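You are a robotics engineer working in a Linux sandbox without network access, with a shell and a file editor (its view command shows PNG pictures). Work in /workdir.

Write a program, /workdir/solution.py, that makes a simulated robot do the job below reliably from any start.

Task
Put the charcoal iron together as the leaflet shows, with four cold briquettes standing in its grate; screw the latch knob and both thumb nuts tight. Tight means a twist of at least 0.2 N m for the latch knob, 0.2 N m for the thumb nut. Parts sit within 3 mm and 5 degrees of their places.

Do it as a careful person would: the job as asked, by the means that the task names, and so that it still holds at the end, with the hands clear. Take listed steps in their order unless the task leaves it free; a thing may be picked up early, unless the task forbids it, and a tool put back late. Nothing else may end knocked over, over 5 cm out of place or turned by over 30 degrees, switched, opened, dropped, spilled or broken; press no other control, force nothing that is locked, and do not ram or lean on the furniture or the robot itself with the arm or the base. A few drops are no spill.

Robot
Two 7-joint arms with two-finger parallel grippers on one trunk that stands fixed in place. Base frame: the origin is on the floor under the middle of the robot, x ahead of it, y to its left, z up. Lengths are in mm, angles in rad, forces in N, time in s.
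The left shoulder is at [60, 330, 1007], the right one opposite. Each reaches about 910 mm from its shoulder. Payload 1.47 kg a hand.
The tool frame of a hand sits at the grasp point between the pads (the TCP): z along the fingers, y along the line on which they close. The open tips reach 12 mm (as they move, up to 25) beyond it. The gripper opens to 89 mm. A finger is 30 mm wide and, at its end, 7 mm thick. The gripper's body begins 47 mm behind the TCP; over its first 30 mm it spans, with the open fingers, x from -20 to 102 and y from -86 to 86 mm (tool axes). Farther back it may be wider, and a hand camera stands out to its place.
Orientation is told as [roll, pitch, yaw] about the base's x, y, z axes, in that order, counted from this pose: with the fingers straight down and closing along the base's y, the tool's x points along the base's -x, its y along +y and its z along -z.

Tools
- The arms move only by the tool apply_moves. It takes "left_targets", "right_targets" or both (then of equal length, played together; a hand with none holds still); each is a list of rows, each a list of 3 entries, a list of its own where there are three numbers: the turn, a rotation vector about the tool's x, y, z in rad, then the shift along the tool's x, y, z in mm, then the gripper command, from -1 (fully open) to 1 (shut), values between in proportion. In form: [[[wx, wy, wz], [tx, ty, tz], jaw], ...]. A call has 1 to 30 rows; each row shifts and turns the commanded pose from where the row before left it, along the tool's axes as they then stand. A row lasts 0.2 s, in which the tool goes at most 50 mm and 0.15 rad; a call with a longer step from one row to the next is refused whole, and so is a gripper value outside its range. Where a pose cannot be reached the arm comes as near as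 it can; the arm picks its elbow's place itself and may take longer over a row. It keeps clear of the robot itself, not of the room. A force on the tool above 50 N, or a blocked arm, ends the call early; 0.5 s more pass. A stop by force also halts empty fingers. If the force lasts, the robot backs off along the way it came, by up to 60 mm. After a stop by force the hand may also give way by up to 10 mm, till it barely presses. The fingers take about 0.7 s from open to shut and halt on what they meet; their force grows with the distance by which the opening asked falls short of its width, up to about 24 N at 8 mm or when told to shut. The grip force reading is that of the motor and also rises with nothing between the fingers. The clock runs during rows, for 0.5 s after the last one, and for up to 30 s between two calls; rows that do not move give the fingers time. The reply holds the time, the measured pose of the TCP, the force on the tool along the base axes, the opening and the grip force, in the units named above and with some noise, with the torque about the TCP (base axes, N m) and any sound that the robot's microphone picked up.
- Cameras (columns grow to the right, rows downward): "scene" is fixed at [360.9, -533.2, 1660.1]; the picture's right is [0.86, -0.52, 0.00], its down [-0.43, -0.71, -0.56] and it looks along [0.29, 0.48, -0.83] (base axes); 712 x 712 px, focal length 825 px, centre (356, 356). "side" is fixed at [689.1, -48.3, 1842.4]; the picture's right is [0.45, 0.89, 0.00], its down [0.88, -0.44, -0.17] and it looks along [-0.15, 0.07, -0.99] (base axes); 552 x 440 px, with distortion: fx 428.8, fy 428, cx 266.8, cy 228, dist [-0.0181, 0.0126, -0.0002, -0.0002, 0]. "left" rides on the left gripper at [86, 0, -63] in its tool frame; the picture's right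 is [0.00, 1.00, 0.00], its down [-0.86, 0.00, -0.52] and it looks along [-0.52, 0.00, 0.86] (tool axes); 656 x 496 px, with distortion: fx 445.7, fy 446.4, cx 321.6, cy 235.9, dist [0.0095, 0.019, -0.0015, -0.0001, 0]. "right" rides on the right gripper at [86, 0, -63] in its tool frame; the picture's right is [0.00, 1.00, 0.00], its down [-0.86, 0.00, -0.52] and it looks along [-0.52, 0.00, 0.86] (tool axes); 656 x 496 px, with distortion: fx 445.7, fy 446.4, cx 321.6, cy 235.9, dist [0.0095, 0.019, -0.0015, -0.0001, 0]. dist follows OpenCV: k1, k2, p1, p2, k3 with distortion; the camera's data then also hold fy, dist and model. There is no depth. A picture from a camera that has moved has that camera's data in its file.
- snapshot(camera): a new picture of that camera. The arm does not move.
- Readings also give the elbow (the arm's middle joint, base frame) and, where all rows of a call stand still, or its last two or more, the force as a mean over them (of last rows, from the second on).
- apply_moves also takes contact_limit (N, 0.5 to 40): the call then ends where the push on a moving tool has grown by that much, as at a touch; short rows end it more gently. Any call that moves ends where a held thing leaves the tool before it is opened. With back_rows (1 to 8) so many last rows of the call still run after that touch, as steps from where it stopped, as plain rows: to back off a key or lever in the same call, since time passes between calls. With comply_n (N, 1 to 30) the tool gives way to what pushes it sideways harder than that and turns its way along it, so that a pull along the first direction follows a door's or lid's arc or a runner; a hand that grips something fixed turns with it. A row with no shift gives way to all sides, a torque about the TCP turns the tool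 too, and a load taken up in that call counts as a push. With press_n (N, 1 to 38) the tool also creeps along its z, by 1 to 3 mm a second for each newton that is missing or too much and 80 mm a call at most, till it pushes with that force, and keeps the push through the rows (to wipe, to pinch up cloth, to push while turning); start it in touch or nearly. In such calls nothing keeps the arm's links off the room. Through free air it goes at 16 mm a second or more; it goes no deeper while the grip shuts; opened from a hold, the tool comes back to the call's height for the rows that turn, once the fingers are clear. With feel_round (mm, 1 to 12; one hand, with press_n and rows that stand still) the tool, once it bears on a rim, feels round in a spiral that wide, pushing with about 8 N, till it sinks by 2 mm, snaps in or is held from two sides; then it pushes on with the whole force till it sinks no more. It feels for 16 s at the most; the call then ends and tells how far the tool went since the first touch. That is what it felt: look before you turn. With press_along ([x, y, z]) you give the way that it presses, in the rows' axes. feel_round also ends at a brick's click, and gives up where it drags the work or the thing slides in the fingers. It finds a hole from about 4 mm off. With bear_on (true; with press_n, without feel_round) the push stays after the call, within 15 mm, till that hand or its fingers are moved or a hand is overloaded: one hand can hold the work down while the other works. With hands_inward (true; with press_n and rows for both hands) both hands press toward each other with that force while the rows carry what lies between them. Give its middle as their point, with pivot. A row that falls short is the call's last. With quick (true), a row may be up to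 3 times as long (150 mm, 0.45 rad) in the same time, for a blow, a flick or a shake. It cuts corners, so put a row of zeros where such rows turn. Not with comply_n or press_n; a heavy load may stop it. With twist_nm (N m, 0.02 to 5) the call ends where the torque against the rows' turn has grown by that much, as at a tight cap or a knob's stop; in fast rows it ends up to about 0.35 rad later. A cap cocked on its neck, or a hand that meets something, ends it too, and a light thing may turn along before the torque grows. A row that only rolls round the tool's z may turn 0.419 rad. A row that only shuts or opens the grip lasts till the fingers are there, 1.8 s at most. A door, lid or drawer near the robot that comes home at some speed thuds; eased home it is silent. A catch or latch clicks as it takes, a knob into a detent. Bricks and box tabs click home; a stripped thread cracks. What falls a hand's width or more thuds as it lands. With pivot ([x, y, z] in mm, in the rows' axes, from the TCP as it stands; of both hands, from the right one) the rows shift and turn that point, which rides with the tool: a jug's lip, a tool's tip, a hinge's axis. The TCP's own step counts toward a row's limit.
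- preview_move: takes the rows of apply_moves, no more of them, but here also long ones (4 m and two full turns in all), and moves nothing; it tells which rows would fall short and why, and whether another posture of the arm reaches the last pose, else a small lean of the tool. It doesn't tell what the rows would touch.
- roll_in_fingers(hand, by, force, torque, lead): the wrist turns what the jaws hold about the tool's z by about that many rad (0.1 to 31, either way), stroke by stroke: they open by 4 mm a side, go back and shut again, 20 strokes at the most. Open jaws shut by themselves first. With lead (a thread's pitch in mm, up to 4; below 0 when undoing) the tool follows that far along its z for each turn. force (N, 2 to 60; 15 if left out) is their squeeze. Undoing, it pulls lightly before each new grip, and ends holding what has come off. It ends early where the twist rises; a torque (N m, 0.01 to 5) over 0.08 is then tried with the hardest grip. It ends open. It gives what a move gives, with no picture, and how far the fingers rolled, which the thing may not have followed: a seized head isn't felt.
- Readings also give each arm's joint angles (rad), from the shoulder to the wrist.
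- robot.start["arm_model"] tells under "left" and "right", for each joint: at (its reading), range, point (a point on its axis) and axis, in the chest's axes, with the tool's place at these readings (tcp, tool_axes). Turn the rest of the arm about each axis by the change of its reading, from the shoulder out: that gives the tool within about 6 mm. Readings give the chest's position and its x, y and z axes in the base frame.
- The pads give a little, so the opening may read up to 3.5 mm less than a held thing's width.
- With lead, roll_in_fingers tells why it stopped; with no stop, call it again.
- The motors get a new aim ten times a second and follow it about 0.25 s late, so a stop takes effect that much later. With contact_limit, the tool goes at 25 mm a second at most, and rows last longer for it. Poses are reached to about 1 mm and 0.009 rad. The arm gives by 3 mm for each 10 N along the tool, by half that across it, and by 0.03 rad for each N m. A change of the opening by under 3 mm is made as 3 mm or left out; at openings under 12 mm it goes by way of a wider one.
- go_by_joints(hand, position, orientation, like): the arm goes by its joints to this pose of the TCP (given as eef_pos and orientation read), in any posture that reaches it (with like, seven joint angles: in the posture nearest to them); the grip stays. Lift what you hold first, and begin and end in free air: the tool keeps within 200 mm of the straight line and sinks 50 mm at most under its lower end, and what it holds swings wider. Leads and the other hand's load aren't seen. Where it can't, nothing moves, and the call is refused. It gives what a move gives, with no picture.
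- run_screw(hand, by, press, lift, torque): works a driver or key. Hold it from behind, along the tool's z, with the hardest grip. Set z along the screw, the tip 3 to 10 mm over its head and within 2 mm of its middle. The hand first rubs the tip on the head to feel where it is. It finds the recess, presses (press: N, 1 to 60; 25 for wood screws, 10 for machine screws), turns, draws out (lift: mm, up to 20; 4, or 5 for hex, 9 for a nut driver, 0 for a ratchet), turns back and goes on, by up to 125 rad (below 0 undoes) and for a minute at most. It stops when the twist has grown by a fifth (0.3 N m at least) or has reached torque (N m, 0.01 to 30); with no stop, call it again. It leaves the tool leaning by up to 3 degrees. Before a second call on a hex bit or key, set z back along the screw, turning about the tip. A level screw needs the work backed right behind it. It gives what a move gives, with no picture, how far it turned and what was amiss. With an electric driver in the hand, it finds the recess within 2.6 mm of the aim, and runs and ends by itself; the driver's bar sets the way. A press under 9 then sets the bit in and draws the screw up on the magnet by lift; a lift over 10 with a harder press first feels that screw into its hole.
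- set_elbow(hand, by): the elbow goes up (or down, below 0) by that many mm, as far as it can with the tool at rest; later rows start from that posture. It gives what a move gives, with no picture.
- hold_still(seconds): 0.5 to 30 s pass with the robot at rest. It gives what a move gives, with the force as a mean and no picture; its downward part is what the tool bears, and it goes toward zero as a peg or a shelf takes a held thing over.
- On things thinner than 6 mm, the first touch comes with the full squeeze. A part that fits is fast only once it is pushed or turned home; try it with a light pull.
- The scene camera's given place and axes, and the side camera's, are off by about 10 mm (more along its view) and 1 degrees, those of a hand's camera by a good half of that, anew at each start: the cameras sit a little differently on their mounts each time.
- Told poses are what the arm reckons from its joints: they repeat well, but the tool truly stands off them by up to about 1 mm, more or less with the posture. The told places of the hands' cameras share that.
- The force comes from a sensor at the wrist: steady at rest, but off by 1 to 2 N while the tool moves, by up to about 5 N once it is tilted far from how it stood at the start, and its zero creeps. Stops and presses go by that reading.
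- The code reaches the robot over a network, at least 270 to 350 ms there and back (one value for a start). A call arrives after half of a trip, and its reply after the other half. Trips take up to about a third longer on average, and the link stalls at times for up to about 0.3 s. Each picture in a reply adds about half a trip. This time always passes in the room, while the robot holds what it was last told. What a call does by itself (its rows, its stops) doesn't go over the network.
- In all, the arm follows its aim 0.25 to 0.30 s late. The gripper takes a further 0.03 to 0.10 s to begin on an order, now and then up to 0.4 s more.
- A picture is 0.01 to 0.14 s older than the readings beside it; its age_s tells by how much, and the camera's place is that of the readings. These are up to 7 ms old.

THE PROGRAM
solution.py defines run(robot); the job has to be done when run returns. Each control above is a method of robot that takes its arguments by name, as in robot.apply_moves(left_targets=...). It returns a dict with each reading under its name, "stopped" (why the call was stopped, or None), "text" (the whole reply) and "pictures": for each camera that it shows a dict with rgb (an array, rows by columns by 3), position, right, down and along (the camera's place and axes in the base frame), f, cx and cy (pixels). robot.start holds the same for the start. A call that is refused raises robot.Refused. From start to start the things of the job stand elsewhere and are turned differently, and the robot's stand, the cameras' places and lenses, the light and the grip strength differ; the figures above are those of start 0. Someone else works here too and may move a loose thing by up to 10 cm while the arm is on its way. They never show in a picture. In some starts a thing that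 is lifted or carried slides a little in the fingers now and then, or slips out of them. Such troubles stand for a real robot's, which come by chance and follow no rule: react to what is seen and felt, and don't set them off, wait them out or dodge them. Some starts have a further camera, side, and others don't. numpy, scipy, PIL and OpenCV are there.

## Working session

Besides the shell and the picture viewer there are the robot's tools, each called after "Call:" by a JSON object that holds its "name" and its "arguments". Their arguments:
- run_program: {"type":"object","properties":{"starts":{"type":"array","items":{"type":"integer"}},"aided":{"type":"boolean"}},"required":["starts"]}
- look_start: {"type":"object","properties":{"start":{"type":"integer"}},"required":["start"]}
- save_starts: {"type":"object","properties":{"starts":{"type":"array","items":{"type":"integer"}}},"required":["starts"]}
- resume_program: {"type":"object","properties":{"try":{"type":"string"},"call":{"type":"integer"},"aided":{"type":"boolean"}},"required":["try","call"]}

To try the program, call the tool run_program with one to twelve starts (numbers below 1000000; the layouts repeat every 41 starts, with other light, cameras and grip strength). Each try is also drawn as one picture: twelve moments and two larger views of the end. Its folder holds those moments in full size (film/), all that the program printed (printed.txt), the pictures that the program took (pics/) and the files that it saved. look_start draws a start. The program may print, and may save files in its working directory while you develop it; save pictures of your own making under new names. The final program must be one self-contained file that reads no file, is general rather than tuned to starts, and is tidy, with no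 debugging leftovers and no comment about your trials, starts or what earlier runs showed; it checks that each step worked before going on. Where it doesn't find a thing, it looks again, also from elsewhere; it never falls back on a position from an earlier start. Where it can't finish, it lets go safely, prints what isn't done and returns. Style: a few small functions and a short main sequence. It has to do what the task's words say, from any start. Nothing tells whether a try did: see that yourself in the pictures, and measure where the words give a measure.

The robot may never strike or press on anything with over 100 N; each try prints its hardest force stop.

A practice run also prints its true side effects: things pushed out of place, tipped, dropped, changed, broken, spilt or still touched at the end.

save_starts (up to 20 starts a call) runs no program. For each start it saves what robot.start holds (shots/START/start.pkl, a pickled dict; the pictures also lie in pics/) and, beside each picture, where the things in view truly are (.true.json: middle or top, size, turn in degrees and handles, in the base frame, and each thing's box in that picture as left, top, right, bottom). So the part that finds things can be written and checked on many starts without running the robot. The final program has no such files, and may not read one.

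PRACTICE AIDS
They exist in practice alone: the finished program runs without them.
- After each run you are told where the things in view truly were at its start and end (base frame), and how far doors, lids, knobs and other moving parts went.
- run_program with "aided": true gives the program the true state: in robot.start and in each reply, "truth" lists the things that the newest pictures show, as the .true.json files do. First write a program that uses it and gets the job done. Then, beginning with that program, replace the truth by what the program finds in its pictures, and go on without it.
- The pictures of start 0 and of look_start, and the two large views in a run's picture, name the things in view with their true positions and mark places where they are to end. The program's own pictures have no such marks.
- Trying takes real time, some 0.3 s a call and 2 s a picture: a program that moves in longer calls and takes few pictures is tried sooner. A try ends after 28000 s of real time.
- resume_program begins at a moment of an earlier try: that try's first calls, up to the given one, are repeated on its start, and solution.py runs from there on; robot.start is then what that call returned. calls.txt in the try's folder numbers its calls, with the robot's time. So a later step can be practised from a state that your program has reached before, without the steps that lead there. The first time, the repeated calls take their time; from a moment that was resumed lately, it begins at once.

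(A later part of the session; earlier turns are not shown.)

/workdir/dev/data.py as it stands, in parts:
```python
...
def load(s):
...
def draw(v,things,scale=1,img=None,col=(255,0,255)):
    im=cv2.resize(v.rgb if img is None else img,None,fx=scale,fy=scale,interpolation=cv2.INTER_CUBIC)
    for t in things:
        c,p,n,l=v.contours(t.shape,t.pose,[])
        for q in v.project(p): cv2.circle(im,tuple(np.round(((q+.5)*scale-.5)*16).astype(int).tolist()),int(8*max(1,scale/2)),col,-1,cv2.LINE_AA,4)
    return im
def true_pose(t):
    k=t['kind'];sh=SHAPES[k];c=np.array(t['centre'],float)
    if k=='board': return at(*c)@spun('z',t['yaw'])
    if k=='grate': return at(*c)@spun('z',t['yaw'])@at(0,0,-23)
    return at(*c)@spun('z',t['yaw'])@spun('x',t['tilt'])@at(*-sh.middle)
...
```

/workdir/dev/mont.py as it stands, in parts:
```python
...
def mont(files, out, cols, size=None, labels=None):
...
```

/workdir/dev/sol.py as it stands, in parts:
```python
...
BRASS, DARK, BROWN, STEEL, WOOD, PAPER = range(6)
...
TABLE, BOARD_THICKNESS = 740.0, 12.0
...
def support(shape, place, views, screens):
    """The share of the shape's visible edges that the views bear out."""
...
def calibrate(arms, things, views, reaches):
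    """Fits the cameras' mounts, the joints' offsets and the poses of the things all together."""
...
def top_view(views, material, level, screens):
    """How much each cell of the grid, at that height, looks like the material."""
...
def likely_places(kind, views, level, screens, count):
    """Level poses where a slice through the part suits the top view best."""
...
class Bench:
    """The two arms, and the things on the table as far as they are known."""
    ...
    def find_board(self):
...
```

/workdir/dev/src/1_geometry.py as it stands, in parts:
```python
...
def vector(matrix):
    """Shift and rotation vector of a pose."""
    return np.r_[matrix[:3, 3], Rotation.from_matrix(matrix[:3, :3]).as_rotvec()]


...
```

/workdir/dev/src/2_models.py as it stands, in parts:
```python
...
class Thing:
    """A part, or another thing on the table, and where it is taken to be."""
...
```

```bash
cd /workdir; cat dev/src/5_*.py dev/src/6_*.py
```

```text
# ---------------------------------------------------------------- the arms

FULL_WIDTH = 88.8
DOWNWARD = spun("y", 180)
STILL = [0, 0, 0]


def hand_pose(yaw, tilt=0.0):
    """The tool turned about the vertical, then tilted so that its camera rises."""
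    return spun("z", yaw) @ DOWNWARD @ spun("y", tilt)


def headroom(tools, points, room):
    """How far the tool must rise from each pose to be clear of everything around."""
    return np.maximum(50, 15 - room.gaps(tools, points, 20))


class Arm:
    """An arm with its calibration. The robot's own poses are called told, all others are true."""

    def __init__(self, robot, name):
        self.robot, self.name = robot, name
        model = robot.start["arm_model"][name]
        chest = frame(robot.start["chest axes"], robot.start["chest position"])
        self.pivots, self.axes = moved(chest, np.array(model["point"])), np.array(model["axis"]) @ chest[:3, :3].T
        self.axes /= norm(self.axes, axis=1, keepdims=True)
        self.zero, self.zero_tool = np.array(model["at"]), chest @ frame(model["tool_axes"], model["tcp"])
        self.low, self.high = np.array(model["range"]).T
        self.side = np.sign(self.pivots[0, 1])
        self.calibration, self.cast = np.zeros(12), None
        self.load = self.grasp = self.origin = None
        self.read(robot.start)
        self.aim, self.opening = self.told, self.width

    def chain(self, joints):
        """For rows of joint angles: the tool's pose, and each joint's pivot and axis."""
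        joints = np.atleast_2d(joints)
        link, pivots, axes = np.tile(np.eye(4), (len(joints), 1, 1)), [], []
        for angle, pivot, axis in zip((joints - self.zero).T[..., None, None], self.pivots, self.axes):
            pivots.append(link[:, :3, :3] @ pivot + link[:, :3, 3])
            axes.append(link[:, :3, :3] @ axis)
            cross = np.cross(np.eye(3), axis)
            link[:, :3, :3] = link[:, :3, :3] @ (np.eye(3) + np.sin(angle) * cross + (1 - np.cos(angle)) * cross @ cross)
            link[:, :3, 3] = pivots[-1] - link[:, :3, :3] @ pivot
        return link @ self.zero_tool, np.stack(pivots, 1), np.stack(axes, 1)

    def correction(self, joints):
        """What makes a told pose true, given the calibrated offsets of the first six joints."""
        told, true = self.chain([joints, joints + np.r_[self.calibration[6:], 0]])[0]
        return true @ inv(told)

    def camera(self):
        return CAMERA @ pose(self.calibration[:3], self.calibration[3:6])

    def solve(self, targets, joints, rounds=14):
        """Joint angles for the targets near the given ones, and how awkward they are (inf: out of reach)."""
        joints = np.array(np.broadcast_to(joints, (len(targets), 7)))
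        for remaining in range(rounds, 0, -1):
            tools, pivots, axes = self.chain(joints)
            turns = Rotation.from_matrix(targets[:, :3, :3] @ tools[:, :3, :3].transpose(0, 2, 1)).as_rotvec()
            error = np.c_[(targets - tools)[:, :3, 3] / 300, turns][..., None]
            columns = np.concatenate([np.cross(axes, tools[:, None, :3, 3] - pivots) / 300, axes], 2)
            rows = columns.transpose(0, 2, 1)
            cramped = np.maximum(self.low + 0.45 - joints, 0) - np.maximum(joints - self.high + 0.45, 0)
            step = (cramped - 0.2 * joints * (0, 0, 1, 0, 1, 0, 0))[..., None] * (remaining > 5)
            step = (step + columns @ np.linalg.solve(rows @ columns + 1e-3 * np.eye(6), error - rows @ step))[..., 0]
            joints += step / np.maximum(1, np.abs(step).max(1, keepdims=True) / 0.6)
            joints = np.clip(joints, self.low + 0.12, self.high - 0.12)
        twist = np.abs(joints[:, [2, 4]])
        cost = twist.sum(1) + 4 * ramp(joints[:, 3], 1.0, 0.55) + 2 * ramp(np.abs(joints[:, 6]), 2.4, 3)
        fine = (300 * norm(error, axis=(1, 2)) < 1.5) & (joints[:, 3] > 0.55) & (twist < 1.3).all(1)
        return joints, np.where(fine, cost, np.inf)

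    def postures(self, targets, room):
        """The easiest posture for each target that keeps the forearm off the room, and its cost."""
        away = targets[:, :3, 3] - 245 * targets[:, :3, 2] - self.pivots[0]
        seeds = np.tile([0, 0.2, 0, 1.7, 0, 1.3, 0], (3, len(targets), 1))
        seeds[..., 0] = np.arctan2(away[:, 1], away[:, 0]) * self.axes[0, 2]
        seeds[..., 6] = [[-2], [0], [2]]
        joints, cost = self.solve(np.tile(targets, (3, 1, 1)), seeds.reshape(-1, 7), 22)
        pivots = self.chain(joints)[1]
        forearm = np.linspace(pivots[:, 3], pivots[:, 4], 8)
        cost[(forearm[..., 2] - room.height(forearm, 50)).min(0) < 70] = np.inf
        best = cost.reshape(3, -1).argmin(0) * len(targets) + np.arange(len(targets))
        return joints[best], cost[best]

    def effort(self, tools, heights, room):
        """How awkward it is to reach each pose and to rise from it by its height."""
        joints, cost = self.postures(tools, room)
        raised = tools.copy()
        raised[:, 2, 3] += heights
        return np.maximum(cost, self.solve(raised, joints)[1])

    def read(self, reply):
        turn = Rotation.from_euler("xyz", reply[f"{self.name}_orientation"]).as_rotvec()
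        self.told = pose(reply[f"{self.name}_eef_pos"], turn) @ DOWNWARD
        self.joints, self.width = np.array(reply[f"{self.name}_joint angles"]), reply[f"{self.name}_width"]
        self.force, self.torque = np.array(reply[f"{self.name}_ft_force"]), np.array(reply[f"{self.name}_torque"])

    def tool(self):
        return self.correction(self.joints) @ self.told

    def aimed(self):
        return self.correction(self.joints) @ self.aim

    def finish(self, reply, aim):
        """Takes in a reply. Tells whether the call ran to its end and reached its aim."""
        self.read(reply)
        arrived = not reply["stopped"] and norm(vector(inv(aim) @ self.told) * (1, 1, 1, 100, 100, 100)) < 5
        self.aim = aim if arrived else self.told
        if self.load and self.width < GRIPS[self.load.kind][0] - 6:
            raise Setback(f"the {self.load.kind} slipped out")
        return arrived

    def play(self, steps, **options):
        """Runs rows given as (step of the tool, opening)."""
        for first in range(0, len(steps), 30):
            aim, rows = self.aim, []
            for step, self.opening in steps[first:first + 30]:
                aim, change = aim @ step, vector(step)
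                rows.append([change[3:].tolist(), change[:3].tolist(), max(-1.0, 1 - 2 * self.opening / FULL_WIDTH)])
            if not self.finish(self.robot.apply_moves(**{f"{self.name}_targets": rows}, **options), aim):
                return False
        return True

    def steps_to(self, target, stride=30):
        told = inv(self.correction(self.solve(target[None], self.joints, 4)[0][0])) @ target
        change = vector(inv(self.aim) @ told)
        turn = 0.4 if norm(change[3:5]) < 1e-3 and norm(change[:3]) < 1e-3 else 0.14
        count = int(max(norm(change[:3]) / stride, norm(change[3:]) / turn)) + 1
        way = [pose(*np.split(change * k / count, 2)) for k in range(count + 1)]
        return [(inv(a) @ b, self.opening) for a, b in zip(way, way[1:])]

    def move(self, target, stride=30, **options):
        return self.play(self.steps_to(target, stride), **options)

    def press(self, seconds, **options):
        """Pushes straight down by feel."""
        self.play([(np.eye(4), self.opening)] * round(5 * seconds), press_along=(-self.told[2, :3]).tolist(), **options)
        self.aim = self.told

    def grip(self, width):
        self.play([(np.eye(4), width)] * 2)

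    def outline(self):
        """Points on the hand and on what it holds, in the tool frame."""
        points = hand_points(round(max(self.width, self.opening)))
        return np.r_[points, moved(inv(self.grasp), self.load.shape.edges["point"])] if self.load else points

    def raised(self, joints, height):
        """A posture that much higher, drawn in toward the shoulder as far as the reach demands."""
        tool = self.chain(joints)[0][0]
        inward = (self.pivots[0] - tool[:3, 3]) * (1, 1, 0)
        targets = [pose(inward / norm(inward) * pull + (0, 0, height)) @ tool for pull in (0, 25, 50, 90, 140)]
        found, cost = self.solve(np.array(targets), joints)
        return found[cost.argmin()] if np.isfinite(cost.min()) else joints

    def travel(self, target, joints, room):
        """Goes by the joints to a pose, as low as the things on the way allow."""
        for height in (0, 40, 90, 160, 240):
            corners = [self.raised(end, height) for end in (self.joints, joints) if height]
            way = [self.joints, *corners, joints]
            tools = self.chain(np.concatenate([np.linspace(a, b, 25) for a, b in zip(way, way[1:])]))[0]
            gaps = room.gaps(tools, self.outline(), 20)
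            if gaps.min() >= min(15, gaps[0] - 2, gaps[-1] - 2):
                for corner in corners:
                    self.swing(corner)
                return self.swing(joints, inv(self.correction(joints)) @ target)
        raise Setback(f"the {self.name} arm has no free way")

    def swing(self, joints, told=None, longest=2.0):
        """Follows the straight line in joint space, in pieces that the robot accepts."""
        if np.abs(joints - self.joints).max() > longest:
            self.swing((joints + self.joints) / 2, None, longest)
            return self.swing(joints, told, longest)
        told = self.chain(joints)[0][0] if told is None else told
        angles = Rotation.from_matrix((told @ DOWNWARD)[:3, :3]).as_euler("xyz")
        try:
            reply = self.robot.go_by_joints(hand=self.name, position=told[:3, 3].tolist(),
                                            orientation=angles.tolist(), like=joints.tolist())
        except self.robot.Refused as refusal:
            span = np.abs(joints - self.joints).max()
            if span < 0.3:
                raise Setback(f"the {self.name} arm was refused a move: {refusal}") from None
            return self.swing(joints, told, 0.8 * span)
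        if not self.finish(reply, told):
            raise Setback(f"the {self.name} arm did not arrive: {reply['stopped']}")

    def visit(self, target, room):
        joints, cost = self.postures(target[None], room)
        if np.isinf(cost[0]):
            raise Setback(f"the {self.name} arm cannot reach its aim")
        self.travel(target, joints[0], room)

    def hover(self, tool, room):
        """Goes to where a straight way down leads to the pose."""
        self.visit(at(z=headroom(tool, self.outline(), room)[0]) @ tool, room)

    def withdraw(self, room):
        self.move(at(z=headroom(self.tool(), self.outline(), room)[0]) @ self.aimed(), stride=12)

    def snap(self):
        self.read(self.robot.hold_still(seconds=0.5))
        return View(self, self.robot.snapshot(camera=self.name)["pictures"][self.name])

    def viewpoint(self, point, yaw, tilt, distance, room):
        """The free and reachable way to look at a point that comes nearest to the one asked for."""
        changes = list(itertools.product((0, 20, -20, 45, -45, 80, -80, 130, -130), (0, 15, -15, 30), (0, 50, 100)))
        cameras = [hand_pose(yaw + turn, tilt + tip_up) @ CAMERA for turn, tip_up, _ in changes]
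        for camera, (_, _, further) in zip(cameras, changes):
            camera[:3, 3] = point - (distance + further) * camera[:3, 2]
        tools = np.array(cameras) @ inv(CAMERA)
        joints, cost = self.postures(tools, room)
        cost += np.abs(changes) @ (1 / 25, 1 / 15, 1 / 40) + np.where(room.gaps(tools, self.outline(), 20) < 20, np.inf, 0)
        return cost.min(), tools[cost.argmin()], joints[cost.argmin()]



# ---------------------------------------------------------------- planning grasps

GRIPS = {"grate": (11.4, -2.2, 33), "lid": (24, np.mean(LID_STUDS), 11), "shield": (50, 0, 1.5), "handle": (28, 0, 11),
         "briquette": (28, 0, 24), "knob": (28, 0, 27), "pillar": (20, 0, 27), "nut": (27, 0, 9)}
PLAY = 11
Hop = namedtuple("Hop", "cost arm tool target")
NO_HOP = Hop(np.inf, None, None, None)


def opening(kind):
    return round(GRIPS[kind][0] + PLAY)


@lru_cache(None)
def swept(kind):
    """Points of the open hand, and of the finger tips shut on the part."""
    shut = hand_points(round(GRIPS[kind][0]))
    return np.r_[hand_points(opening(kind)), shut[shut[:, 2] > 18]]


@lru_cache(None)
def family(kind, yaw, tilt):
    """The best tool poses of one direction in a part's frame, with a cost for a poor hold."""
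    shape, (width, x, z) = SHAPES[kind], GRIPS[kind]
    pad = np.mgrid[-12:13, :1, -28:-2].reshape(3, -1).T + (0, width / 2 - 1.3, tip(width))
    rated = []
    for side, depth in itertools.product((0, 7, -7, 14, -14), (10, 7, 4.5, 2, 0)):
        grasp = at(x, 0, z) @ hand_pose(yaw, tilt) @ at(side, 0, depth - tip(width))
        area = (shape.gaps(moved(grasp, pad)).min(1) < 0).sum()
        if area >= 20 and shape.gaps(moved(grasp, hand_points(opening(kind)))).min() > 2.5:
            rated.append((3 * ramp(area, 130, 20) + abs(side) / 10, grasp))
    rated = sorted(rated, key=lambda pair: pair[0])[:15]
    return np.array([grasp for _, grasp in rated]), np.array([cost for cost, _ in rated])


def directions(kind):
    """The yaws and tilts from which a part may be taken, straight ones first."""
    tilts = [0, 15, -15, 30, -30]
    if kind in ROUND_PARTS:
        return [(0, tilt) for tilt in tilts + [45, -45, 52, 60, -60, 67, 75, -75, 90, -90, 105, -105, 120, -120]]
    return [(yaw, tilt) for tilt in tilts for yaw in range(0, 360, 15 if kind == "lid" else 180)]


def alike(kind, place):
    """The poses that show a part just as this one does, and let level fingers take it."""
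    if kind not in ROUND_PARTS:
        return np.array([place, place @ spun("z", 180)][:1 + (kind in ("shield", "handle"))])
    if lean(place) < 8:
        return np.array([place @ spun("z", yaw) for yaw in range(0, 360, 15)])
    level = place @ spun("z", np.degrees(np.arctan2(place[2, 1], place[2, 0])))
    ends = [level, level @ upended(SHAPES[kind])][:1 + (kind in ("briquette", "pillar"))]
    return np.array([end @ spun("z", yaw) for end in ends for yaw in (0, 180)])


def options(arms, kind, places, grasps, room):
    """The cost, by arm, place and grasp, of holding a part there."""
    tools, points = places[:, None] @ grasps, swept(kind)
    gaps = room.gaps(tools, points, 2).reshape(tools.shape[:2])
    costs = np.tile(np.where(gaps < 0.3, np.inf, 3 * ramp(gaps, 2.5, 0.3)), (len(arms), 1, 1))
    free = np.isfinite(costs[0]).any(1)
    if free.any():
        tools = tools[free]
        crowding = sum(room.gaps(tools, points, margin) < 0.3 for margin in (4, 8)).reshape(tools.shape[:2])
        heights = np.maximum(headroom(tools[:, 0], points, room), 15 - room.gaps(places[free], SHAPES[kind].edges["point"], 20))
        for arm, cost in zip(arms, costs):
            cost[free] += crowding + arm.effort(tools[:, 0], heights + 5, room)[:, None]
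    return costs


def best_hop(arms, kind, place, targets, room, extra=0):
    """The cheapest way for one arm to take a part from its place to one of the targets."""
    best, sources = NO_HOP, alike(kind, place)
    for yaw, tilt in directions(kind):
        if abs(tilt) / 12 + 1 >= best.cost:
            break
        grasps, holds = family(kind, yaw, tilt)
        taking = options(arms, kind, sources, grasps, room) if len(grasps) else np.inf
        if np.isfinite(taking).any():
            giving = options(arms, kind, targets, grasps, room) + np.reshape(extra, (-1, 1))
            total = taking + giving.min(1, keepdims=True) + holds + abs(tilt) / 12
            arm, source, grasp = np.unravel_index(total.argmin(), total.shape)
            if total.min() < best.cost:
                target = targets[giving[arm, :, grasp].argmin()]
                best = Hop(total.min(), arms[arm], sources[source] @ grasps[grasp], target)
    return best


def free_spots(board, radius, room):
    """Roomy places on the board, apart from one another, the handiest first."""
    spots = moved(board, np.mgrid[-400:401:15, -135:136:15, :1].reshape(3, -1).T)
    bare = np.abs(room.heights[0] - board[2, 3]) < 4
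    space = cv2.distanceTransform((room.heights[0] < board[2, 3] + 4).astype(np.uint8), cv2.DIST_L2, 3)[Room.cells(spots)]
    usable = (cv2.distanceTransform(bare.astype(np.uint8), cv2.DIST_L2, 3)[Room.cells(spots)] > radius) & (space > radius + 15)
    merit = np.minimum(space - radius, 55) - 0.1 * norm(spots[:, :2] - (430, 0), axis=1)
    chosen = []
    for spot in spots[usable][np.argsort(-merit[usable])]:
        if all(norm(spot - other) > 70 for other in chosen):
            chosen.append(spot)
    return chosen[:10]


def detour(arms, part, seats, board, room):
    """A hop to a spot on the board from which the seat is easier to reach, with the cost of both."""
    kind, best = part.kind, NO_HOP
    spots = free_spots(board, part.shape.radius, room)
    for spot in spots:
        standing = np.array([at(*spot) @ spun("z", yaw) for yaw in range(0, 360, 15)])
        first = best_hop(arms, kind, part.pose, standing, room)
        cost = first.cost + best_hop(arms, kind, first.target, seats, room).cost if first.arm else np.inf
        best = first._replace(cost=cost + 2) if cost + 2 < best.cost else best
        if best.cost < 18:
            break
    if best.arm or not spots or kind not in ("briquette", "pillar", "knob"):
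        return best
    lying = np.array([at(*spot + (0, 0, GRIPS[kind][0] / 2)) @ spun("z", yaw) @ spun("y", 90) @ at(*-part.shape.middle) @ spun("z", roll)
                      for spot in spots[:4] for yaw in range(0, 360, 30) for roll in (0, 180)])
    onward = options(arms, kind, lying, family(kind, 0, 60)[0], room).min((0, 2)).reshape(-1, 2).min(1).repeat(2)
    return best_hop(arms, kind, part.pose, lying, room, onward + 20)


def stroke_window(arms, kind, tool, room):
    """The arm, the middle pose and the half angle for the longest free turns about the tool's axis."""
    tools = np.array([tool @ spun("z", yaw) for yaw in range(0, 360, 5)])
    free = room.gaps(tools, hand_points(opening(kind)), 4) > 1
    halves = 5 * (np.cumprod([np.roll(free, k) & np.roll(free, -k) for k in range(18)], 0).sum(0) - 1)
    rated = []
    for arm in arms:
        joints = arm.postures(tools, room)[0]
        reach = np.minimum(halves, np.degrees(arm.high[6] - np.abs(joints[:, 6])) - 15)
        cost = arm.effort(tools, headroom(tools, swept(kind), room), room) + np.where(reach < 20, np.inf, -reach / 10)
        rated.append((cost.min(), arm, tools[cost.argmin()], reach[cost.argmin()]))
    cost, *window = min(rated, key=lambda option: option[0])
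    if np.isinf(cost):
        raise Setback(f"there is no room to turn the {kind}")
    return window
```

```bash
cd /workdir; cat dev/src/7_*.py dev/src/8_*.py
```

```text
# ---------------------------------------------------------------- keeping track of the things

PARTS = {"body": 1, "lid": 1, "grate": 1, "shield": 1, "handle": 1, **ROUND_PARTS}
SURE = 0.45
TOUR = [(-110, 400, 250, 31, 320), (100, 400, 200, 31, 320), (130, 220, 180, 40, 300), (-110, 220, 150, 31, 310),
        (0, 350, 100, 15, 330), (130, 80, 110, 35, 300), (0, 0, 90, 5, 290), (-130, 50, 130, 31, 300),
        (0, 0, 180, 55, 280), (0, 0, 230, 31, 250), (0, 130, 280, 10, 320), (240, 110, 180, 55, 480)]


class Bench:
    """The two arms, and the things on the table as far as they are known."""

    def __init__(self, robot):
        self.arms = [Arm(robot, name) for name in ("left", "right")]
        self.active = self.arms[0]
        self.things, self.table = [], TABLE

    def named(self, kind):
        return [thing for thing in self.things if thing.kind == kind]

    def missing(self):
        held = [arm.load.kind for arm in self.arms if arm.load]
        counts = {kind: count - len(self.named(kind)) - held.count(kind) for kind, count in PARTS.items()}
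        return {kind: count for kind, count in counts.items() if count}

    def room(self, *left_out):
        return Room(self.table, [thing for thing in self.things if thing not in left_out])

    def wary_room(self):
        """A room that allows for parts whose places are not known."""
        return Room(self.table + 120, self.things)

    def park(self, arm):
        rest = at(300, 480 * arm.side, 1090) @ hand_pose(-90 * arm.side)
        if norm(arm.tool()[:3, 3] - rest[:3, 3]) > 20:
            arm.visit(rest, self.wary_room())

    def use(self, arm):
        """Gets the other arm out of this one's way."""
        self.active = arm
        self.park(self.arms[arm is self.arms[0]])

    def look(self, point, yaw, tilt, distance, room, arms=None):
        """A view of a point from about that direction, in a list; an empty one if there is no way there."""
        ways = [(arm, *arm.viewpoint(point, yaw, tilt, distance, room)) for arm in arms or self.arms]
        arm, cost, tool, joints = min(ways, key=lambda way: way[1] + 2 * (way[0] is not self.active))
        if np.isinf(cost):
            return []
        self.use(arm)
        try:
            if arm.opening < FULL_WIDTH:
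                arm.grip(FULL_WIDTH)
            arm.travel(tool, joints, room)
        except Setback:
            return []
        return [arm.snap()]

    def look_around(self, point, distance, room, count=3):
        yaw = heading(self.active.tool() @ DOWNWARD)
        return [view for turn in range(count) for view in self.look(point, yaw + 110 * turn, 12, distance, room)]

    def tour(self, spread=1.0, turn=0):
        """Views all over the board and around it."""
        middle, room = self.named("board")[0].pose[:3, 3], self.wary_room()
        return [view for arm in sorted(self.arms, key=lambda arm: arm is not self.active) for x, y, yaw, tilt, distance in TOUR
                for view in self.look(middle + (spread * x, spread * y * arm.side, 0), yaw * arm.side + turn, tilt, distance, room, [arm])]

    def find_board(self):
        views = []
        for x in (480, 380, 600):
            for arm in sorted(self.arms, key=lambda arm: arm is not self.active):
                views += self.look(np.array([x, 250 * arm.side, TABLE]), 270 * arm.side, 31, 480, self.wary_room(), [arm])
            for place in likely_places("board", views, TABLE + BOARD_THICKNESS, [], 1):
                place = fit(SHAPES["board"], place, views, [], (24, 16, 10, 6), spreads(20, 2, 0.3, 3))
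                return Thing("board", place if place[0, 1] > 0 else place @ spun("z", 180)), views
        raise Setback("the board is not to be seen")

    def survey(self):
        """Finds the board, the leaflet and the large parts, and calibrates the arms on them."""
        board, views = self.find_board()
        leaflet = Thing("leaflet", board.pose @ at(0, 195, -BOARD_THICKNESS))
        self.things = [board, leaflet]
        views += self.tour()
        calibrate(self.arms, [board], views, (24, 16, 10, 6))
        self.table = board.pose[2, 3] - BOARD_THICKNESS
        self.things = [board]
        self.spot(views, [kind for kind in PARTS if kind not in ROUND_PARTS])
        calibrate(self.arms, self.things, views, (6, 4, 3, 3))
        self.table = board.pose[2, 3] - BOARD_THICKNESS
        for thing in self.things[1:]:
            thing.pose = settled(thing.kind, thing.pose, views, screens_for(self.things, thing), self.room(thing))
        leaflet.pose = leaflet_place(board.pose, views, screens_for(self.things))
        self.things.append(leaflet)
        self.complete(views)

    def spot(self, views, kinds, hunches=(), least=SURE):
        """Adds the missing parts of these kinds that the views show. Gives the doubtful places."""
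        doubtful = []
        for kind, count in self.missing().items():
            if kind in kinds:
                for quality, place in candidates(kind, count, views, self.things, self.room(), hunches):
                    if quality > least:
                        self.things.append(Thing(kind, place))
                    else:
                        doubtful.append(place)
        return doubtful

    def complete(self, views, hunches=()):
        """Looks closer, and then from elsewhere, until no part is missing."""
        for spread, turn in ((1, 0), (1.3, 40), (0.8, -40)):
            for place in self.spot(views, PARTS, hunches):
                self.spot(self.look_around(place[:3, 3], 260, self.wary_room()), PARTS, [place], SURE - 0.05)
            if not self.missing():
                return
            views = self.tour(spread, turn)
        self.spot(views, PARTS, hunches, SURE - 0.05)
        if self.missing():
            raise Setback(f"not found: {', '.join(self.missing())}")

    def search(self, part):
        """Finds a part again that is not where it was taken to be."""
        self.things = [thing for thing in self.things if thing is not part]
        self.complete(self.look_around(part.middle(), 340, self.wary_room()), [part.pose])

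    def refit(self, thing, views, spread, held=()):
        """A thing's pose by fresh views, and how well they bear it out."""
        screens = screens_for(self.things, thing) + list(held)
        place = fit(thing.shape, thing.pose, views, screens, (12, 8, 5, 3, 3), spread)
        return place, support(thing.shape, place, views, screens)

# ---------------------------------------------------------------- handling the parts

Step = namedtuple("Step", "kind host seat entry thread")
STEPS = [Step("grate", "body", at(-19, 0, 12), RIM - 15, 0),
         *[Step("briquette", "grate", at(x, 0, 8), 5, 0) for x in RINGS],
         Step("lid", "body", at(z=RIM), 15, 0),
         Step("knob", "lid", at(NOSE_STUD, 0, LID_THICKNESS), 5, 7),
         Step("shield", "lid", at(np.mean(LID_STUDS), 0, 16), STUD_TOP - 16, 0),
         *[Step("pillar", "lid", at(x, 0, 19), STUD_TOP - 19, 0) for x in LID_STUDS],
         Step("handle", "lid", at(np.mean(LID_STUDS), 0, 64), STUD_TOP - 64, 0),
         *[Step("nut", "lid", at(x, 0, 86), 5, 7) for x in LID_STUDS]]
PITCH, TIGHT = 1.25, 0.2


def check_load(arm):
    """Takes a view and fits how the part sits between the fingers."""
    part, view = arm.load, arm.snap()
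    place = view.tool @ inv(arm.grasp)
    spread = np.r_[2, 0.4, 1, np.radians([0.7, 4, 1])]
    rated = []
    for shift, turn in [(0, 0), (4, 0), (-4, 0), (0, 8), (0, -8)]:
        guess = view.tool @ at(shift, 0, tip(arm.width) - 5) @ spun("y", turn) @ at(z=5 - tip(arm.width)) @ inv(view.tool) @ place
        guess = fit(part.shape, guess, [view], [], (24, 16, 10, 6, 4, 3), spread, view.tool)
        rated.append((support(part.shape, guess, [view], []) - 0.03 * bool(shift or turn), guess))
    quality, part.pose = max(rated, key=lambda pair: pair[0])
    if quality < 0.2:
        raise Setback(f"the {part.kind} has shifted in the fingers")
    arm.grasp = inv(part.pose) @ view.tool
    return view


def pick(bench, arm, part, tool):
    """Takes a part, after a close look at it."""
    grasp, room = inv(part.pose) @ tool, bench.room()
    bench.use(arm)
    arm.grip(opening(part.kind))
    arm.hover(tool, room)
    place, quality = bench.refit(part, [arm.snap()], spreads(3, 0.5, 0.3 if lean(part.pose) < 1 else 3, 4))
    if quality < 0.3:
        bench.search(part)
        raise Setback(f"the {part.kind} had moved")
    shift, part.pose = norm(moved(place, part.shape.middle) - part.middle()), place
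    if shift > 4:
        raise Setback(f"the {part.kind} had moved a little")
    tool = part.pose @ grasp
    arm.move(at(z=arm.tool()[2, 3] - tool[2, 3] - 10) @ tool)
    if not arm.move(tool, stride=5, contact_limit=6) and arm.tool()[2, 3] > tool[2, 3] + 2:
        raise Setback(f"the fingers met something above the {part.kind}")
    arm.grip(0)
    if not -4 < arm.width - GRIPS[part.kind][0] < 2.5:
        raise Setback(f"the {part.kind} is not rightly between the fingers")
    bench.things.remove(part)
    arm.load, arm.grasp, arm.origin = part, grasp, part.pose
    arm.withdraw(bench.room())
    check_load(arm)


def carry(bench, arm, targets):
    """Brings the load over the handiest of some like poses, and gives that one."""
    room = bench.room()
    costs = options([arm], arm.load.kind, targets, arm.grasp[None], room).ravel()
    if np.isinf(costs.min()):
        raise Setback(f"the {arm.load.kind} cannot be set down as it is held")
    arm.hover(targets[costs.argmin()] @ arm.grasp, room)
    return targets[costs.argmin()]


def lower(arm, target, entry):
    """Lowers the load into a seat that begins so far above the target. Tells whether it went home."""
    def height():
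        return moved(arm.tool() @ inv(arm.grasp), np.zeros(3))[2] - target[2, 3]

    arm.move(at(z=entry + 6) @ target @ arm.grasp, stride=15)
    arm.move(at(z=max(entry - 9, -2.5)) @ target @ arm.grasp, stride=3, contact_limit=4)
    if entry and height() > max(entry - 4, 2.2):
        arm.press(0.8, press_n=6, feel_round=4)
    if entry > 8 and height() < entry - 2:
        for _ in range(3):
            if height() > 1.2:
                arm.press(min(1.5 + height() / 14, 6), press_n=6, comply_n=2)
    return height() < 2.2


def release(bench, arm):
    part, arm.load = arm.load, None
    part.pose = arm.tool() @ inv(arm.grasp)
    arm.grip(GRIPS[part.kind][0] + PLAY - 3)
    bench.things.append(part)
    arm.withdraw(bench.room())
    return part


def set_down(bench, arm, target):
    """Puts the load on the board or the table, and looks how it has come to rest."""
    target = carry(bench, arm, alike(arm.load.kind, target))
    check_load(arm)
    lower(arm, target, 0)
    part = release(bench, arm)
    views = bench.look_around(part.middle(), 240, bench.room(), 2)
    place, quality = bench.refit(part, views, spreads(5, 2, 6, 10))
    if quality < SURE:
        return bench.search(part)
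    part.pose = settled(part.kind, place, views, screens_for(bench.things, part), bench.room(part))


def insert(bench, arm, step):
    """Puts the load in its seat and lets go."""
    host, = bench.named(step.host)
    target = carry(bench, arm, alike(step.kind, host.pose @ step.seat @ at(z=step.thread)))
    for _ in range(3):
        view = check_load(arm)
        seen = bench.refit(host, [view], spreads(0.7, 0.2, 0.05, 0.2), screens_for([arm.load]))[0]
        if lower(arm, seen @ inv(host.pose) @ target, step.entry):
            return release(bench, arm)
        arm.withdraw(bench.room())
    raise Setback(f"the {step.kind} does not go into its seat")


def regrip(arm, tool, kind):
    """Opens, rolls back to a pose and shuts again. Gives the push of the part on the pads."""
    roll = np.degrees(vector(inv(arm.aimed()) @ tool)[5])
    arm.grip(opening(kind))
    free = arm.force
    arm.play([(spun("z", roll / 8), arm.opening)] * 8)
    arm.move(tool)
    arm.grip(0)
    if abs(arm.width - GRIPS[kind][0]) > 4:
        raise Setback(f"the {kind} is not between the fingers")
    return (arm.force - free) @ tool[:3, 1] * tool[:3, 1]


def greatest_twist(arm):
    """Turns on in small steps, until the twist is well above the one asked for."""
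    start, twist = arm.torque[2], 0
    for _ in range(14):
        arm.play([(spun("z", 1.7), 0)])
        twist = max(twist, arm.torque[2] - start)
        if twist > 1.4 * TIGHT:
            break
    return twist


def screw(bench, part, seat):
    """Turns a part down its stud, stroke by stroke, until it is tight."""
    width, _, height = GRIPS[part.kind]
    tool = at(*part.pose[:2, 3], seat[2, 3] + height - 4.5) @ DOWNWARD @ at(z=-tip(width))
    arm, tool, half = stroke_window(bench.arms, part.kind, tool, bench.room(part))
    bench.use(arm)
    arm.grip(opening(part.kind))
    arm.hover(tool, bench.room())
    place = bench.refit(part, [arm.snap()], spreads(1, 0.3, 0.1, 1))[0]
    tool = at(*(place - part.pose)[:2, 3]) @ tool
    if not arm.move(tool, stride=5, contact_limit=6):
        raise Setback(f"the fingers met something beside the {part.kind}")
    stiff = tight = False
    for _ in range(int(9 * 180 / half) + 4):
        tool = at(*np.clip(0.08 * regrip(arm, tool @ spun("z", -half), part.kind), -0.6, 0.6)) @ tool
        tight = stiff and greatest_twist(arm) > 1.1 * TIGHT
        if tight:
            break
        stiff = not arm.move(tool @ at(z=PITCH * half / 180) @ spun("z", half), twist_nm=0.16)
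    arm.grip(opening(part.kind))
    arm.withdraw(bench.room())
    if not tight:
        raise Setback(f"the {part.kind} does not come tight")


def sits(bench, part, seat):
    """Looks at a part from two sides, and tells whether it is in its seat."""
    views = bench.look_around(part.middle(), 230 + part.shape.radius / 2, bench.room(), 2)
    part.pose, quality = bench.refit(part, views, spreads(2, 1.5, 1.5, 2))
    error = min((vector(inv(like) @ part.pose) for like in alike(part.kind, seat)), key=lambda error: norm(error[3:]))
    turned = np.degrees(norm(error[3:5] if part.kind in ROUND_PARTS else error[3:]))
    return quality > 0.25 and norm(error[:3]) < 2.8 and turned < 4.5


def fetch(bench, step):
    """Picks a loose part for a step, by way of the board if it has to be turned or handed over. Gives the arm."""
    host, = bench.named(step.host)
    seats = alike(step.kind, host.pose @ step.seat @ at(z=step.thread))
    for _ in range(4):
        parts = [(part, bench.room(part)) for part in bench.named(step.kind) if part.loose]
        hops = [(best_hop(bench.arms, step.kind, part.pose, seats, room), part, True) for part, room in parts]
        if min(hop.cost for hop, *_ in hops) > 16:
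            hops += [(detour(bench.arms, part, seats, bench.named("board")[0].pose, room), part, False) for part, room in parts]
        hop, part, direct = min(hops, key=lambda option: option[0].cost)
        if not hop.arm:
            break
        pick(bench, hop.arm, part, hop.tool)
        if direct:
            return hop.arm
        set_down(bench, hop.arm, hop.target)
    raise Setback(f"there is no way to bring the {step.kind} to its seat")


def recover(bench):
    """After a setback: puts back what is held, frees the hand and finds what was lost."""
    arm = bench.active
    if arm.load and arm.width < GRIPS[arm.load.kind][0] - 6:
        lost, arm.load = arm.load, None
        lost.pose = at(*arm.tool()[:2, 3], bench.table + BOARD_THICKNESS)
        arm.withdraw(bench.room())
        return bench.search(lost)
    if arm.load:
        arm.withdraw(bench.room())
        return set_down(bench, arm, arm.origin)
    if arm.opening == 0:
        arm.grip(arm.width + PLAY)
    arm.withdraw(bench.room())


def carry_out(bench, step):
    """Does one step of the leaflet, trying again after setbacks. Tells whether it is done."""
    part, upset = None, False
    for _ in range(10):
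        try:
            if upset:
                recover(bench)
            upset = True
            part = part or insert(bench, fetch(bench, step), step)
            seat = bench.named(step.host)[0].pose @ step.seat
            if step.thread:
                screw(bench, part, seat)
            if sits(bench, part, seat):
                part.loose = False
                return True
            lost, part = part, None
            bench.search(lost)
            print(f"Setback: the {step.kind} is not in its seat.")
        except Setback as setback:
            print(f"Setback: {setback}.")
    return False


def run(robot):
    bench = Bench(robot)
    bench.survey()
    for step in STEPS:
        if not carry_out(bench, step):
            print(f"Not done: {step.kind}")
            break
    for arm in bench.arms:
        bench.park(arm)
```

```bash
cd /workdir; cat dev/data.py dev/o1.py dev/rep.py dev/build.py solution.py; ls /tmp/*.pkl; ls runs
```

```text
"offline survey data"
import pickle,cv2,sys,glob,numpy as np
sys.path.insert(0,'/workdir/dev')
from sol import *
class R:
    class Refused(Exception): pass
SETS={int(f.split('start')[1].split('/')[0]):f for f in sorted(glob.glob('/workdir/runs/01[78]_start*/survey.pkl'))}
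KIND={'fire grate':'grate','charcoal briquette':'briquette','iron lid':'lid','heat shield':'shield','handle pillar':'pillar','wooden handle':'handle','latch knob':'knob','thumb nut':'nut','charcoal iron':'body','iron parts board':'board','iron leaflet':'leaflet'}
def load(s):
    d=pickle.load(open(SETS[s],'rb'));r=R();r.start=d['start']
    arms={n:Arm(r,n) for n in('left','right')};views=[]
    for p in d['pics']:
        a=arms[p['name']];a.joints,a.width=p['joints'],p['width'];pic=dict(p['pic']);pic['rgb']=cv2.imdecode(pic['rgb'],1)
        v=View(a,pic);v.rgb=cv2.undistort(pic['rgb'],np.c_[np.r_[np.diag(v.focal),[[0,0]]],[*v.centre,1]],np.array(pic['dist'],float));v.truth=p['truth'];views.append(v)
    T=[]
    for tr in [v.truth for v in views[::-1]]+[d['start']['truth']]:
        for t in (tr if isinstance(tr,list) else tr['things']):
            if t['name'] in KIND and not any(o['name']==t['name'] and norm(np.subtract(o['centre'],t['centre']))<15 for o in T): T.append(t)
    for t in T: t['kind']=KIND[t['name']]
    return arms,views,T
def draw(v,things,scale=1,img=None,col=(255,0,255)):
    im=cv2.resize(v.rgb if img is None else img,None,fx=scale,fy=scale,interpolation=cv2.INTER_CUBIC)
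    for t in things:
        c,p,n,l=v.contours(t.shape,t.pose,[])
        for q in v.project(p): cv2.circle(im,tuple(np.round(((q+.5)*scale-.5)*16).astype(int).tolist()),int(8*max(1,scale/2)),col,-1,cv2.LINE_AA,4)
    return im
def true_pose(t):
    k=t['kind'];sh=SHAPES[k];c=np.array(t['centre'],float)
    if k=='board': return at(*c)@spun('z',t['yaw'])
    if k=='grate': return at(*c)@spun('z',t['yaw'])@at(0,0,-23)
    return at(*c)@spun('z',t['yaw'])@spun('x',t['tilt'])@at(*-sh.middle)
def big(T): return [Thing(t['kind'],true_pose(t)) for t in T if t['kind'] in('board','body','lid','grate','shield','handle')]
np.set_printoptions(precision=2,suppress=True,linewidth=200)
def loadcal(s):
    arms,views,T=load(s);c,th=pickle.load(open(f'/tmp/cal{s}.pkl','rb'))
    for a,x in zip(arms.values(),c): a.calibration=x
    for v in views: v.update()
    return arms,views,T,[Thing(*x) for x in th]
def crop(v,t,size=480,margin=12,others=()):
    px=v.project(moved(inv(v.pose)@t.pose,t.shape.corners));lo=px.min(0)-margin;hi=px.max(0)+margin
    sc=size/(hi-lo).max();M=np.array([[sc,0,-lo[0]*sc],[0,sc,-lo[1]*sc]])
    im=cv2.warpAffine(v.rgb,M,(size,size),flags=cv2.INTER_CUBIC);im=(255*(im/255.)**.7).astype(np.uint8)
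    c,p,n,l=v.contours(t.shape,t.pose,screens_for(others,t))
    for q in v.project(p): cv2.circle(im,tuple(np.round((q-lo)*sc*16).astype(int).tolist()),14,(255,0,255),-1,cv2.LINE_AA,4)
    return im
def best_views(t,views,th,n):
    return sorted(views,key=lambda v:-v.contours(t.shape,t.pose,screens_for(th,t))[3].sum())[:n]
def zoom(v,P,mm=60,size=480,things=(),all=None):
    l=moved(inv(v.pose),np.array(P,float));q=v.project(l);r=mm/2*v.focal[0]/l[2];lo=q-r;sc=size/(2*r)
    im=cv2.warpAffine(v.rgb,np.array([[sc,0,-lo[0]*sc],[0,sc,-lo[1]*sc]]),(size,size),flags=cv2.INTER_CUBIC);im=(255*(im/255.)**.7).astype(np.uint8)
    for t in things:
        c,p,n,l=v.contours(t.shape,t.pose,screens_for(things if all is None else all,t))
        for q in v.project(p): cv2.circle(im,tuple(np.round((q-lo)*sc*16).astype(int).tolist()),18,(255,0,255),-1,cv2.LINE_AA,4)
    return im
"offline: survey on saved views"
import sys,time
from data import *
for s in map(int,sys.argv[1:]):
    arms,views,T=load(s);t0=time.time()
    b=Bench.__new__(Bench);b.arms=list(arms.values());b.active=b.arms[0];b.things=[];b.table=TABLE
    over=[v for k,v in enumerate(views) if k==0 or v.arm is not views[k-1].arm];it=iter(over)
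    b.look=lambda *a:[next(it)];b.tour=lambda *a:[v for v in views if v not in over] if not a else print('  TOUR') or [];b.look_around=lambda p,*a:print('  around',p,b.missing()) or []
    import sol;c0=sol.candidates;Q=[]
    def cand(kind,n,*a):
        r=c0(kind,n+1,*a);Q.append(kind[:2]+':'+','.join(f'{q:.2f}' for q,_ in r));return r[:n]
    sol.candidates=cand
    try: b.survey()
    except Setback as e: print(e)
    sol.candidates=c0
    out=[]
    for t in b.things:
        if t.kind in('board','leaflet'): continue
        m=t.middle();o=min([x for x in T if x['kind']==t.kind],key=lambda x:norm(x['centre']-m));d=norm(o['centre']-m)
        if d>2.5 or abs(lean(t.pose)-o['tilt'])>4: out.append(f"{t.kind} {d:.1f} {lean(t.pose):.0f}~{o['tilt']}")
    print(s,round(time.time()-t0),' '.join(Q),out,flush=True)
    pickle.dump(([a.calibration for a in b.arms],[(t.kind,t.pose) for t in b.things]),open(f'/tmp/all{s}.pkl','wb'))
def rep(f,*pairs):
    f='/workdir/dev/src/'+[x for x in sorted(__import__('os').listdir('/workdir/dev/src')) if x.startswith(str(f))][0]
    s=open(f).read()
    for a,b in zip(pairs[::2],pairs[1::2]):
        assert s.count(a)==1,(s.count(a),a)
        s=s.replace(a,b)
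    open(f,'w').write(s)
    exec(open('/workdir/dev/build.py').read())
import glob
src=''.join(open(f).read() for f in sorted(glob.glob('/workdir/dev/src/*.py')))
open('/workdir/dev/sol.py','w').write(src.rstrip()+'\n')
import sys,pickle,json; sys.path.insert(0,'/workdir/dev')
from sol import *
def run(robot):
    T=robot.start['truth'];T=T if isinstance(T,list) else T['things']
    B=np.array([t for t in T if t['name']=='iron parts board'][0]['centre'],float)
    arms=[Arm(robot,n) for n in('left','right')];pics=[]
    snap0=robot.snapshot
    def snap(camera):
        r=snap0(camera=camera);a=[a for a in arms if a.name==camera][0];p=dict(r['pictures'][camera]);p['rgb']=cv2.imencode('.png',p['rgb'])[1]
        pics.append(dict(pic=p,name=camera,joints=a.joints,width=a.width,truth=r['truth']));return r
    robot.snapshot=snap
    room=Room(740,[]);room.heights[0][:]=860;room.heights[0][int(B[0])+215:]=1010
    for a in arms:
        a.grip(FULL_WIDTH)
    rest={a.name:(at(300,480*a.side,1090)@hand_pose(-a.side*90)) for a in arms}
    def park(a):
        q,c=a.postures(rest[a.name][None],room);a.travel(rest[a.name],q[0],room)
    park(arms[1])
    for a in arms:
        s=a.side
        for k,(x,y,yaw,tilt,d) in enumerate([(0,280,270,31,470),(-110,400,250,31,320),(100,400,200,31,320),(130,220,180,40,300),(-110,220,150,31,310),(0,350,100,15,330),(130,80,110,35,300),(0,0,90,5,290),(-130,50,130,31,300),(0,0,180,55,280),(0,0,230,31,250),(0,130,280,10,320),(290,110,180,55,430)]):
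            P=B+(x,s*y,90*(x>200)) if k else np.array([480,s*250,752.])
            c,tool,q=a.viewpoint(P,s*yaw,tilt,d,room)
            if np.isfinite(c):
                try: a.travel(tool,q,room);a.snap()
                except Setback as e: print(e)
            if c>2.5: print(a.name,k,c)
        park(a)
    pickle.dump(dict(pics=pics,start={k:v for k,v in robot.start.items() if k!='pictures'}),open('survey.pkl','wb'))
/tmp/all13.pkl
/tmp/cal1.pkl
/tmp/cal13.pkl
/tmp/cal17.pkl
/tmp/cal19.pkl
/tmp/cal2.pkl
/tmp/cal21.pkl
/tmp/cal26.pkl
/tmp/cal30.pkl
/tmp/cal4.pkl
/tmp/cal5.pkl
/tmp/cal7.pkl
/tmp/cal9.pkl
003_start0
004_start0
005_start0
006_start0
007_start0
008_start0
009_start0
010_start0
011_start0
012_start0
013_start0
014_start0
015_start0
016_start0
017_start4
017_start5
018_start1
018_start13
018_start17
018_start19
018_start2
018_start21
018_start26
018_start30
018_start7
018_start9
```

View /workdir/start0/pics/000_scene.png

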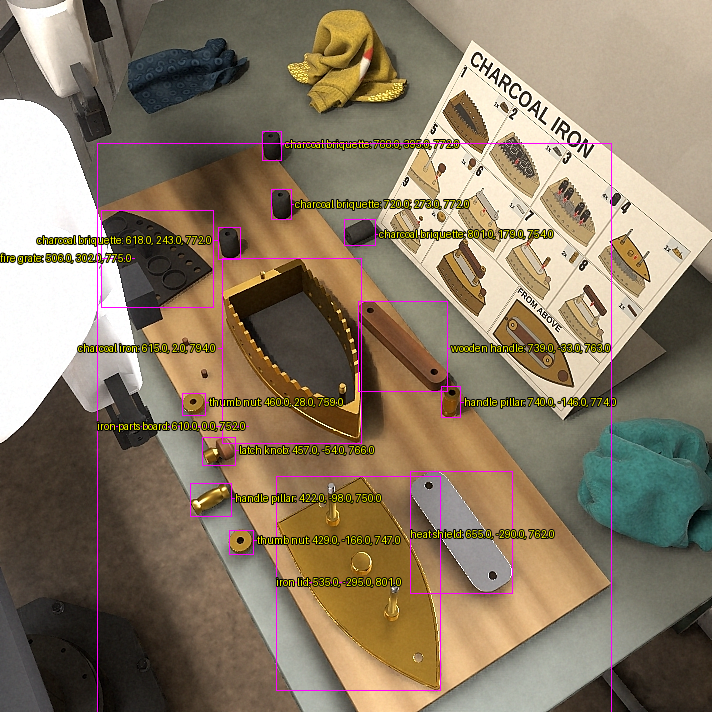

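```bash
cd /workdir/dev; cat > o0.py <<'E'
import sys,time
from data import *
for s in map(int,sys.argv[1:]):
    arms,views,T=load(s);t0=time.time()
    b=Bench.__new__(Bench);b.arms=list(arms.values());b.active=b.arms[0];b.things=[];b.table=TABLE
    over=[v for k,v in enumerate(views) if k==0 or v.arm is not views[k-1].arm];it=iter(over)
    b.look=lambda *a:[next(it)]
    board,vs=b.find_board()
    tb=true_pose([t for t in T if t['kind']=='board'][0])
    e1=vector(inv(tb)@board.pose)*[1,1,1,57,57,57]
    calibrate(b.arms,[board],views,(24,16,10,6))
    e2=vector(inv(tb)@board.pose)*[1,1,1,57,57,57]
    print(s,e1,e2,round(support(board.shape,board.pose,views,[]),2),round(time.time()-t0,1))
    for a in b.arms: print('    ',a.calibration*([1]*3+[1000]*9))
E
python3 o0.py 17 1 13
```

```text
17 [ 1.94 14.66  3.83  0.09  0.21 -2.76] [-0.79 -0.46 -3.04  0.18 -0.38 -0.79] 0.31 2.1
     [ 2.03  1.15  7.43 -4.59 -9.95 -0.04  6.19  7.53 -2.6  -2.68  3.77  8.9 ]
     [-0.4   5.11 -1.06 -8.12 10.6   3.66 -2.58  3.22  0.22  3.07  3.99  2.01]
1 [-10.03   1.07  -2.32  -0.09   0.51   0.78] [-0.53 -0.39 -0.49 -0.06 -0.02  0.06] 0.73 1.8
     [ 0.38  5.56  3.61 -7.44  8.66 -3.03  0.38  0.06 -0.03  0.72  0.06  0.39]
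     [ 1.96 -1.95 -5.01  2.63  3.65 -1.46  0.9  -0.61  0.19  2.38 -1.02 -1.42]
13 [-2.36 -4.79  2.7  -0.04 -0.94  0.49] [-0.47 -0.68 -0.95 -0.11 -0.06  0.05] 0.74 1.8
     [ 3.94  3.27 -3.76  3.12  8.23  2.51  1.48 -1.93 -0.56  3.41  0.34 -0.26]
     [-3.15 -2.11  7.67  0.37  3.1  -1.03 -1.26  0.36  1.63  1.36  0.01 -2.33]
```

```bash
cd /workdir/dev; cat > o0b.py <<'E'
import sys,time
from data import *
from mont import mont
s=17
arms,views,T=load(s)
over=[v for k,v in enumerate(views) if k==0 or v.arm is not views[k-1].arm]
tb=true_pose([t for t in T if t['kind']=='board'][0])
pl=likely_places("board", over, TABLE + BOARD_THICKNESS, [], 1)[0]
print(vector(inv(tb)@pl)*[1,1,1,57,57,57])
ims=[draw(v,[Thing('board',pl)]) for v in over]
tv=top_view(over,WOOD,752,[]);ims.append(cv2.resize(np.dstack([tv*255]*3).astype(np.uint8),(656,496)))
ims+= [np.dstack([v.materials[WOOD]*255]*3).astype(np.uint8) for v in over]
mont(ims,'/tmp/a.png',3,520,None)
E
python3 o0b.py; cat mont.py
```

```text
[  0.    20.     1.     0.     0.   176.09]
import sys, numpy as np
from PIL import Image, ImageDraw
def mont(files, out, cols, size=None, labels=None):
    ims=[Image.open(f).convert('RGB') if isinstance(f,str) else Image.fromarray(f) for f in files]
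    if size: ims=[i.resize((size,int(size*i.height/i.width)),Image.LANCZOS) for i in ims]
    w=max(i.width for i in ims);h=max(i.height for i in ims)
    rows=(len(ims)+cols-1)//cols
    M=Image.new('RGB',(w*cols,h*rows))
    d=ImageDraw.Draw(M)
    for k,i in enumerate(ims):
        M.paste(i,((k%cols)*w,(k//cols)*h))
        t=labels[k] if labels else (files[k] if isinstance(files[k],str) else str(k))
        d.text(((k%cols)*w+3,(k//cols)*h+3),str(t)[-40:],fill=(255,0,0))
    M.save(out)
if __name__=='__main__':
    mont(sys.argv[4:],sys.argv[1],int(sys.argv[2]),int(sys.argv[3]) or None)
```

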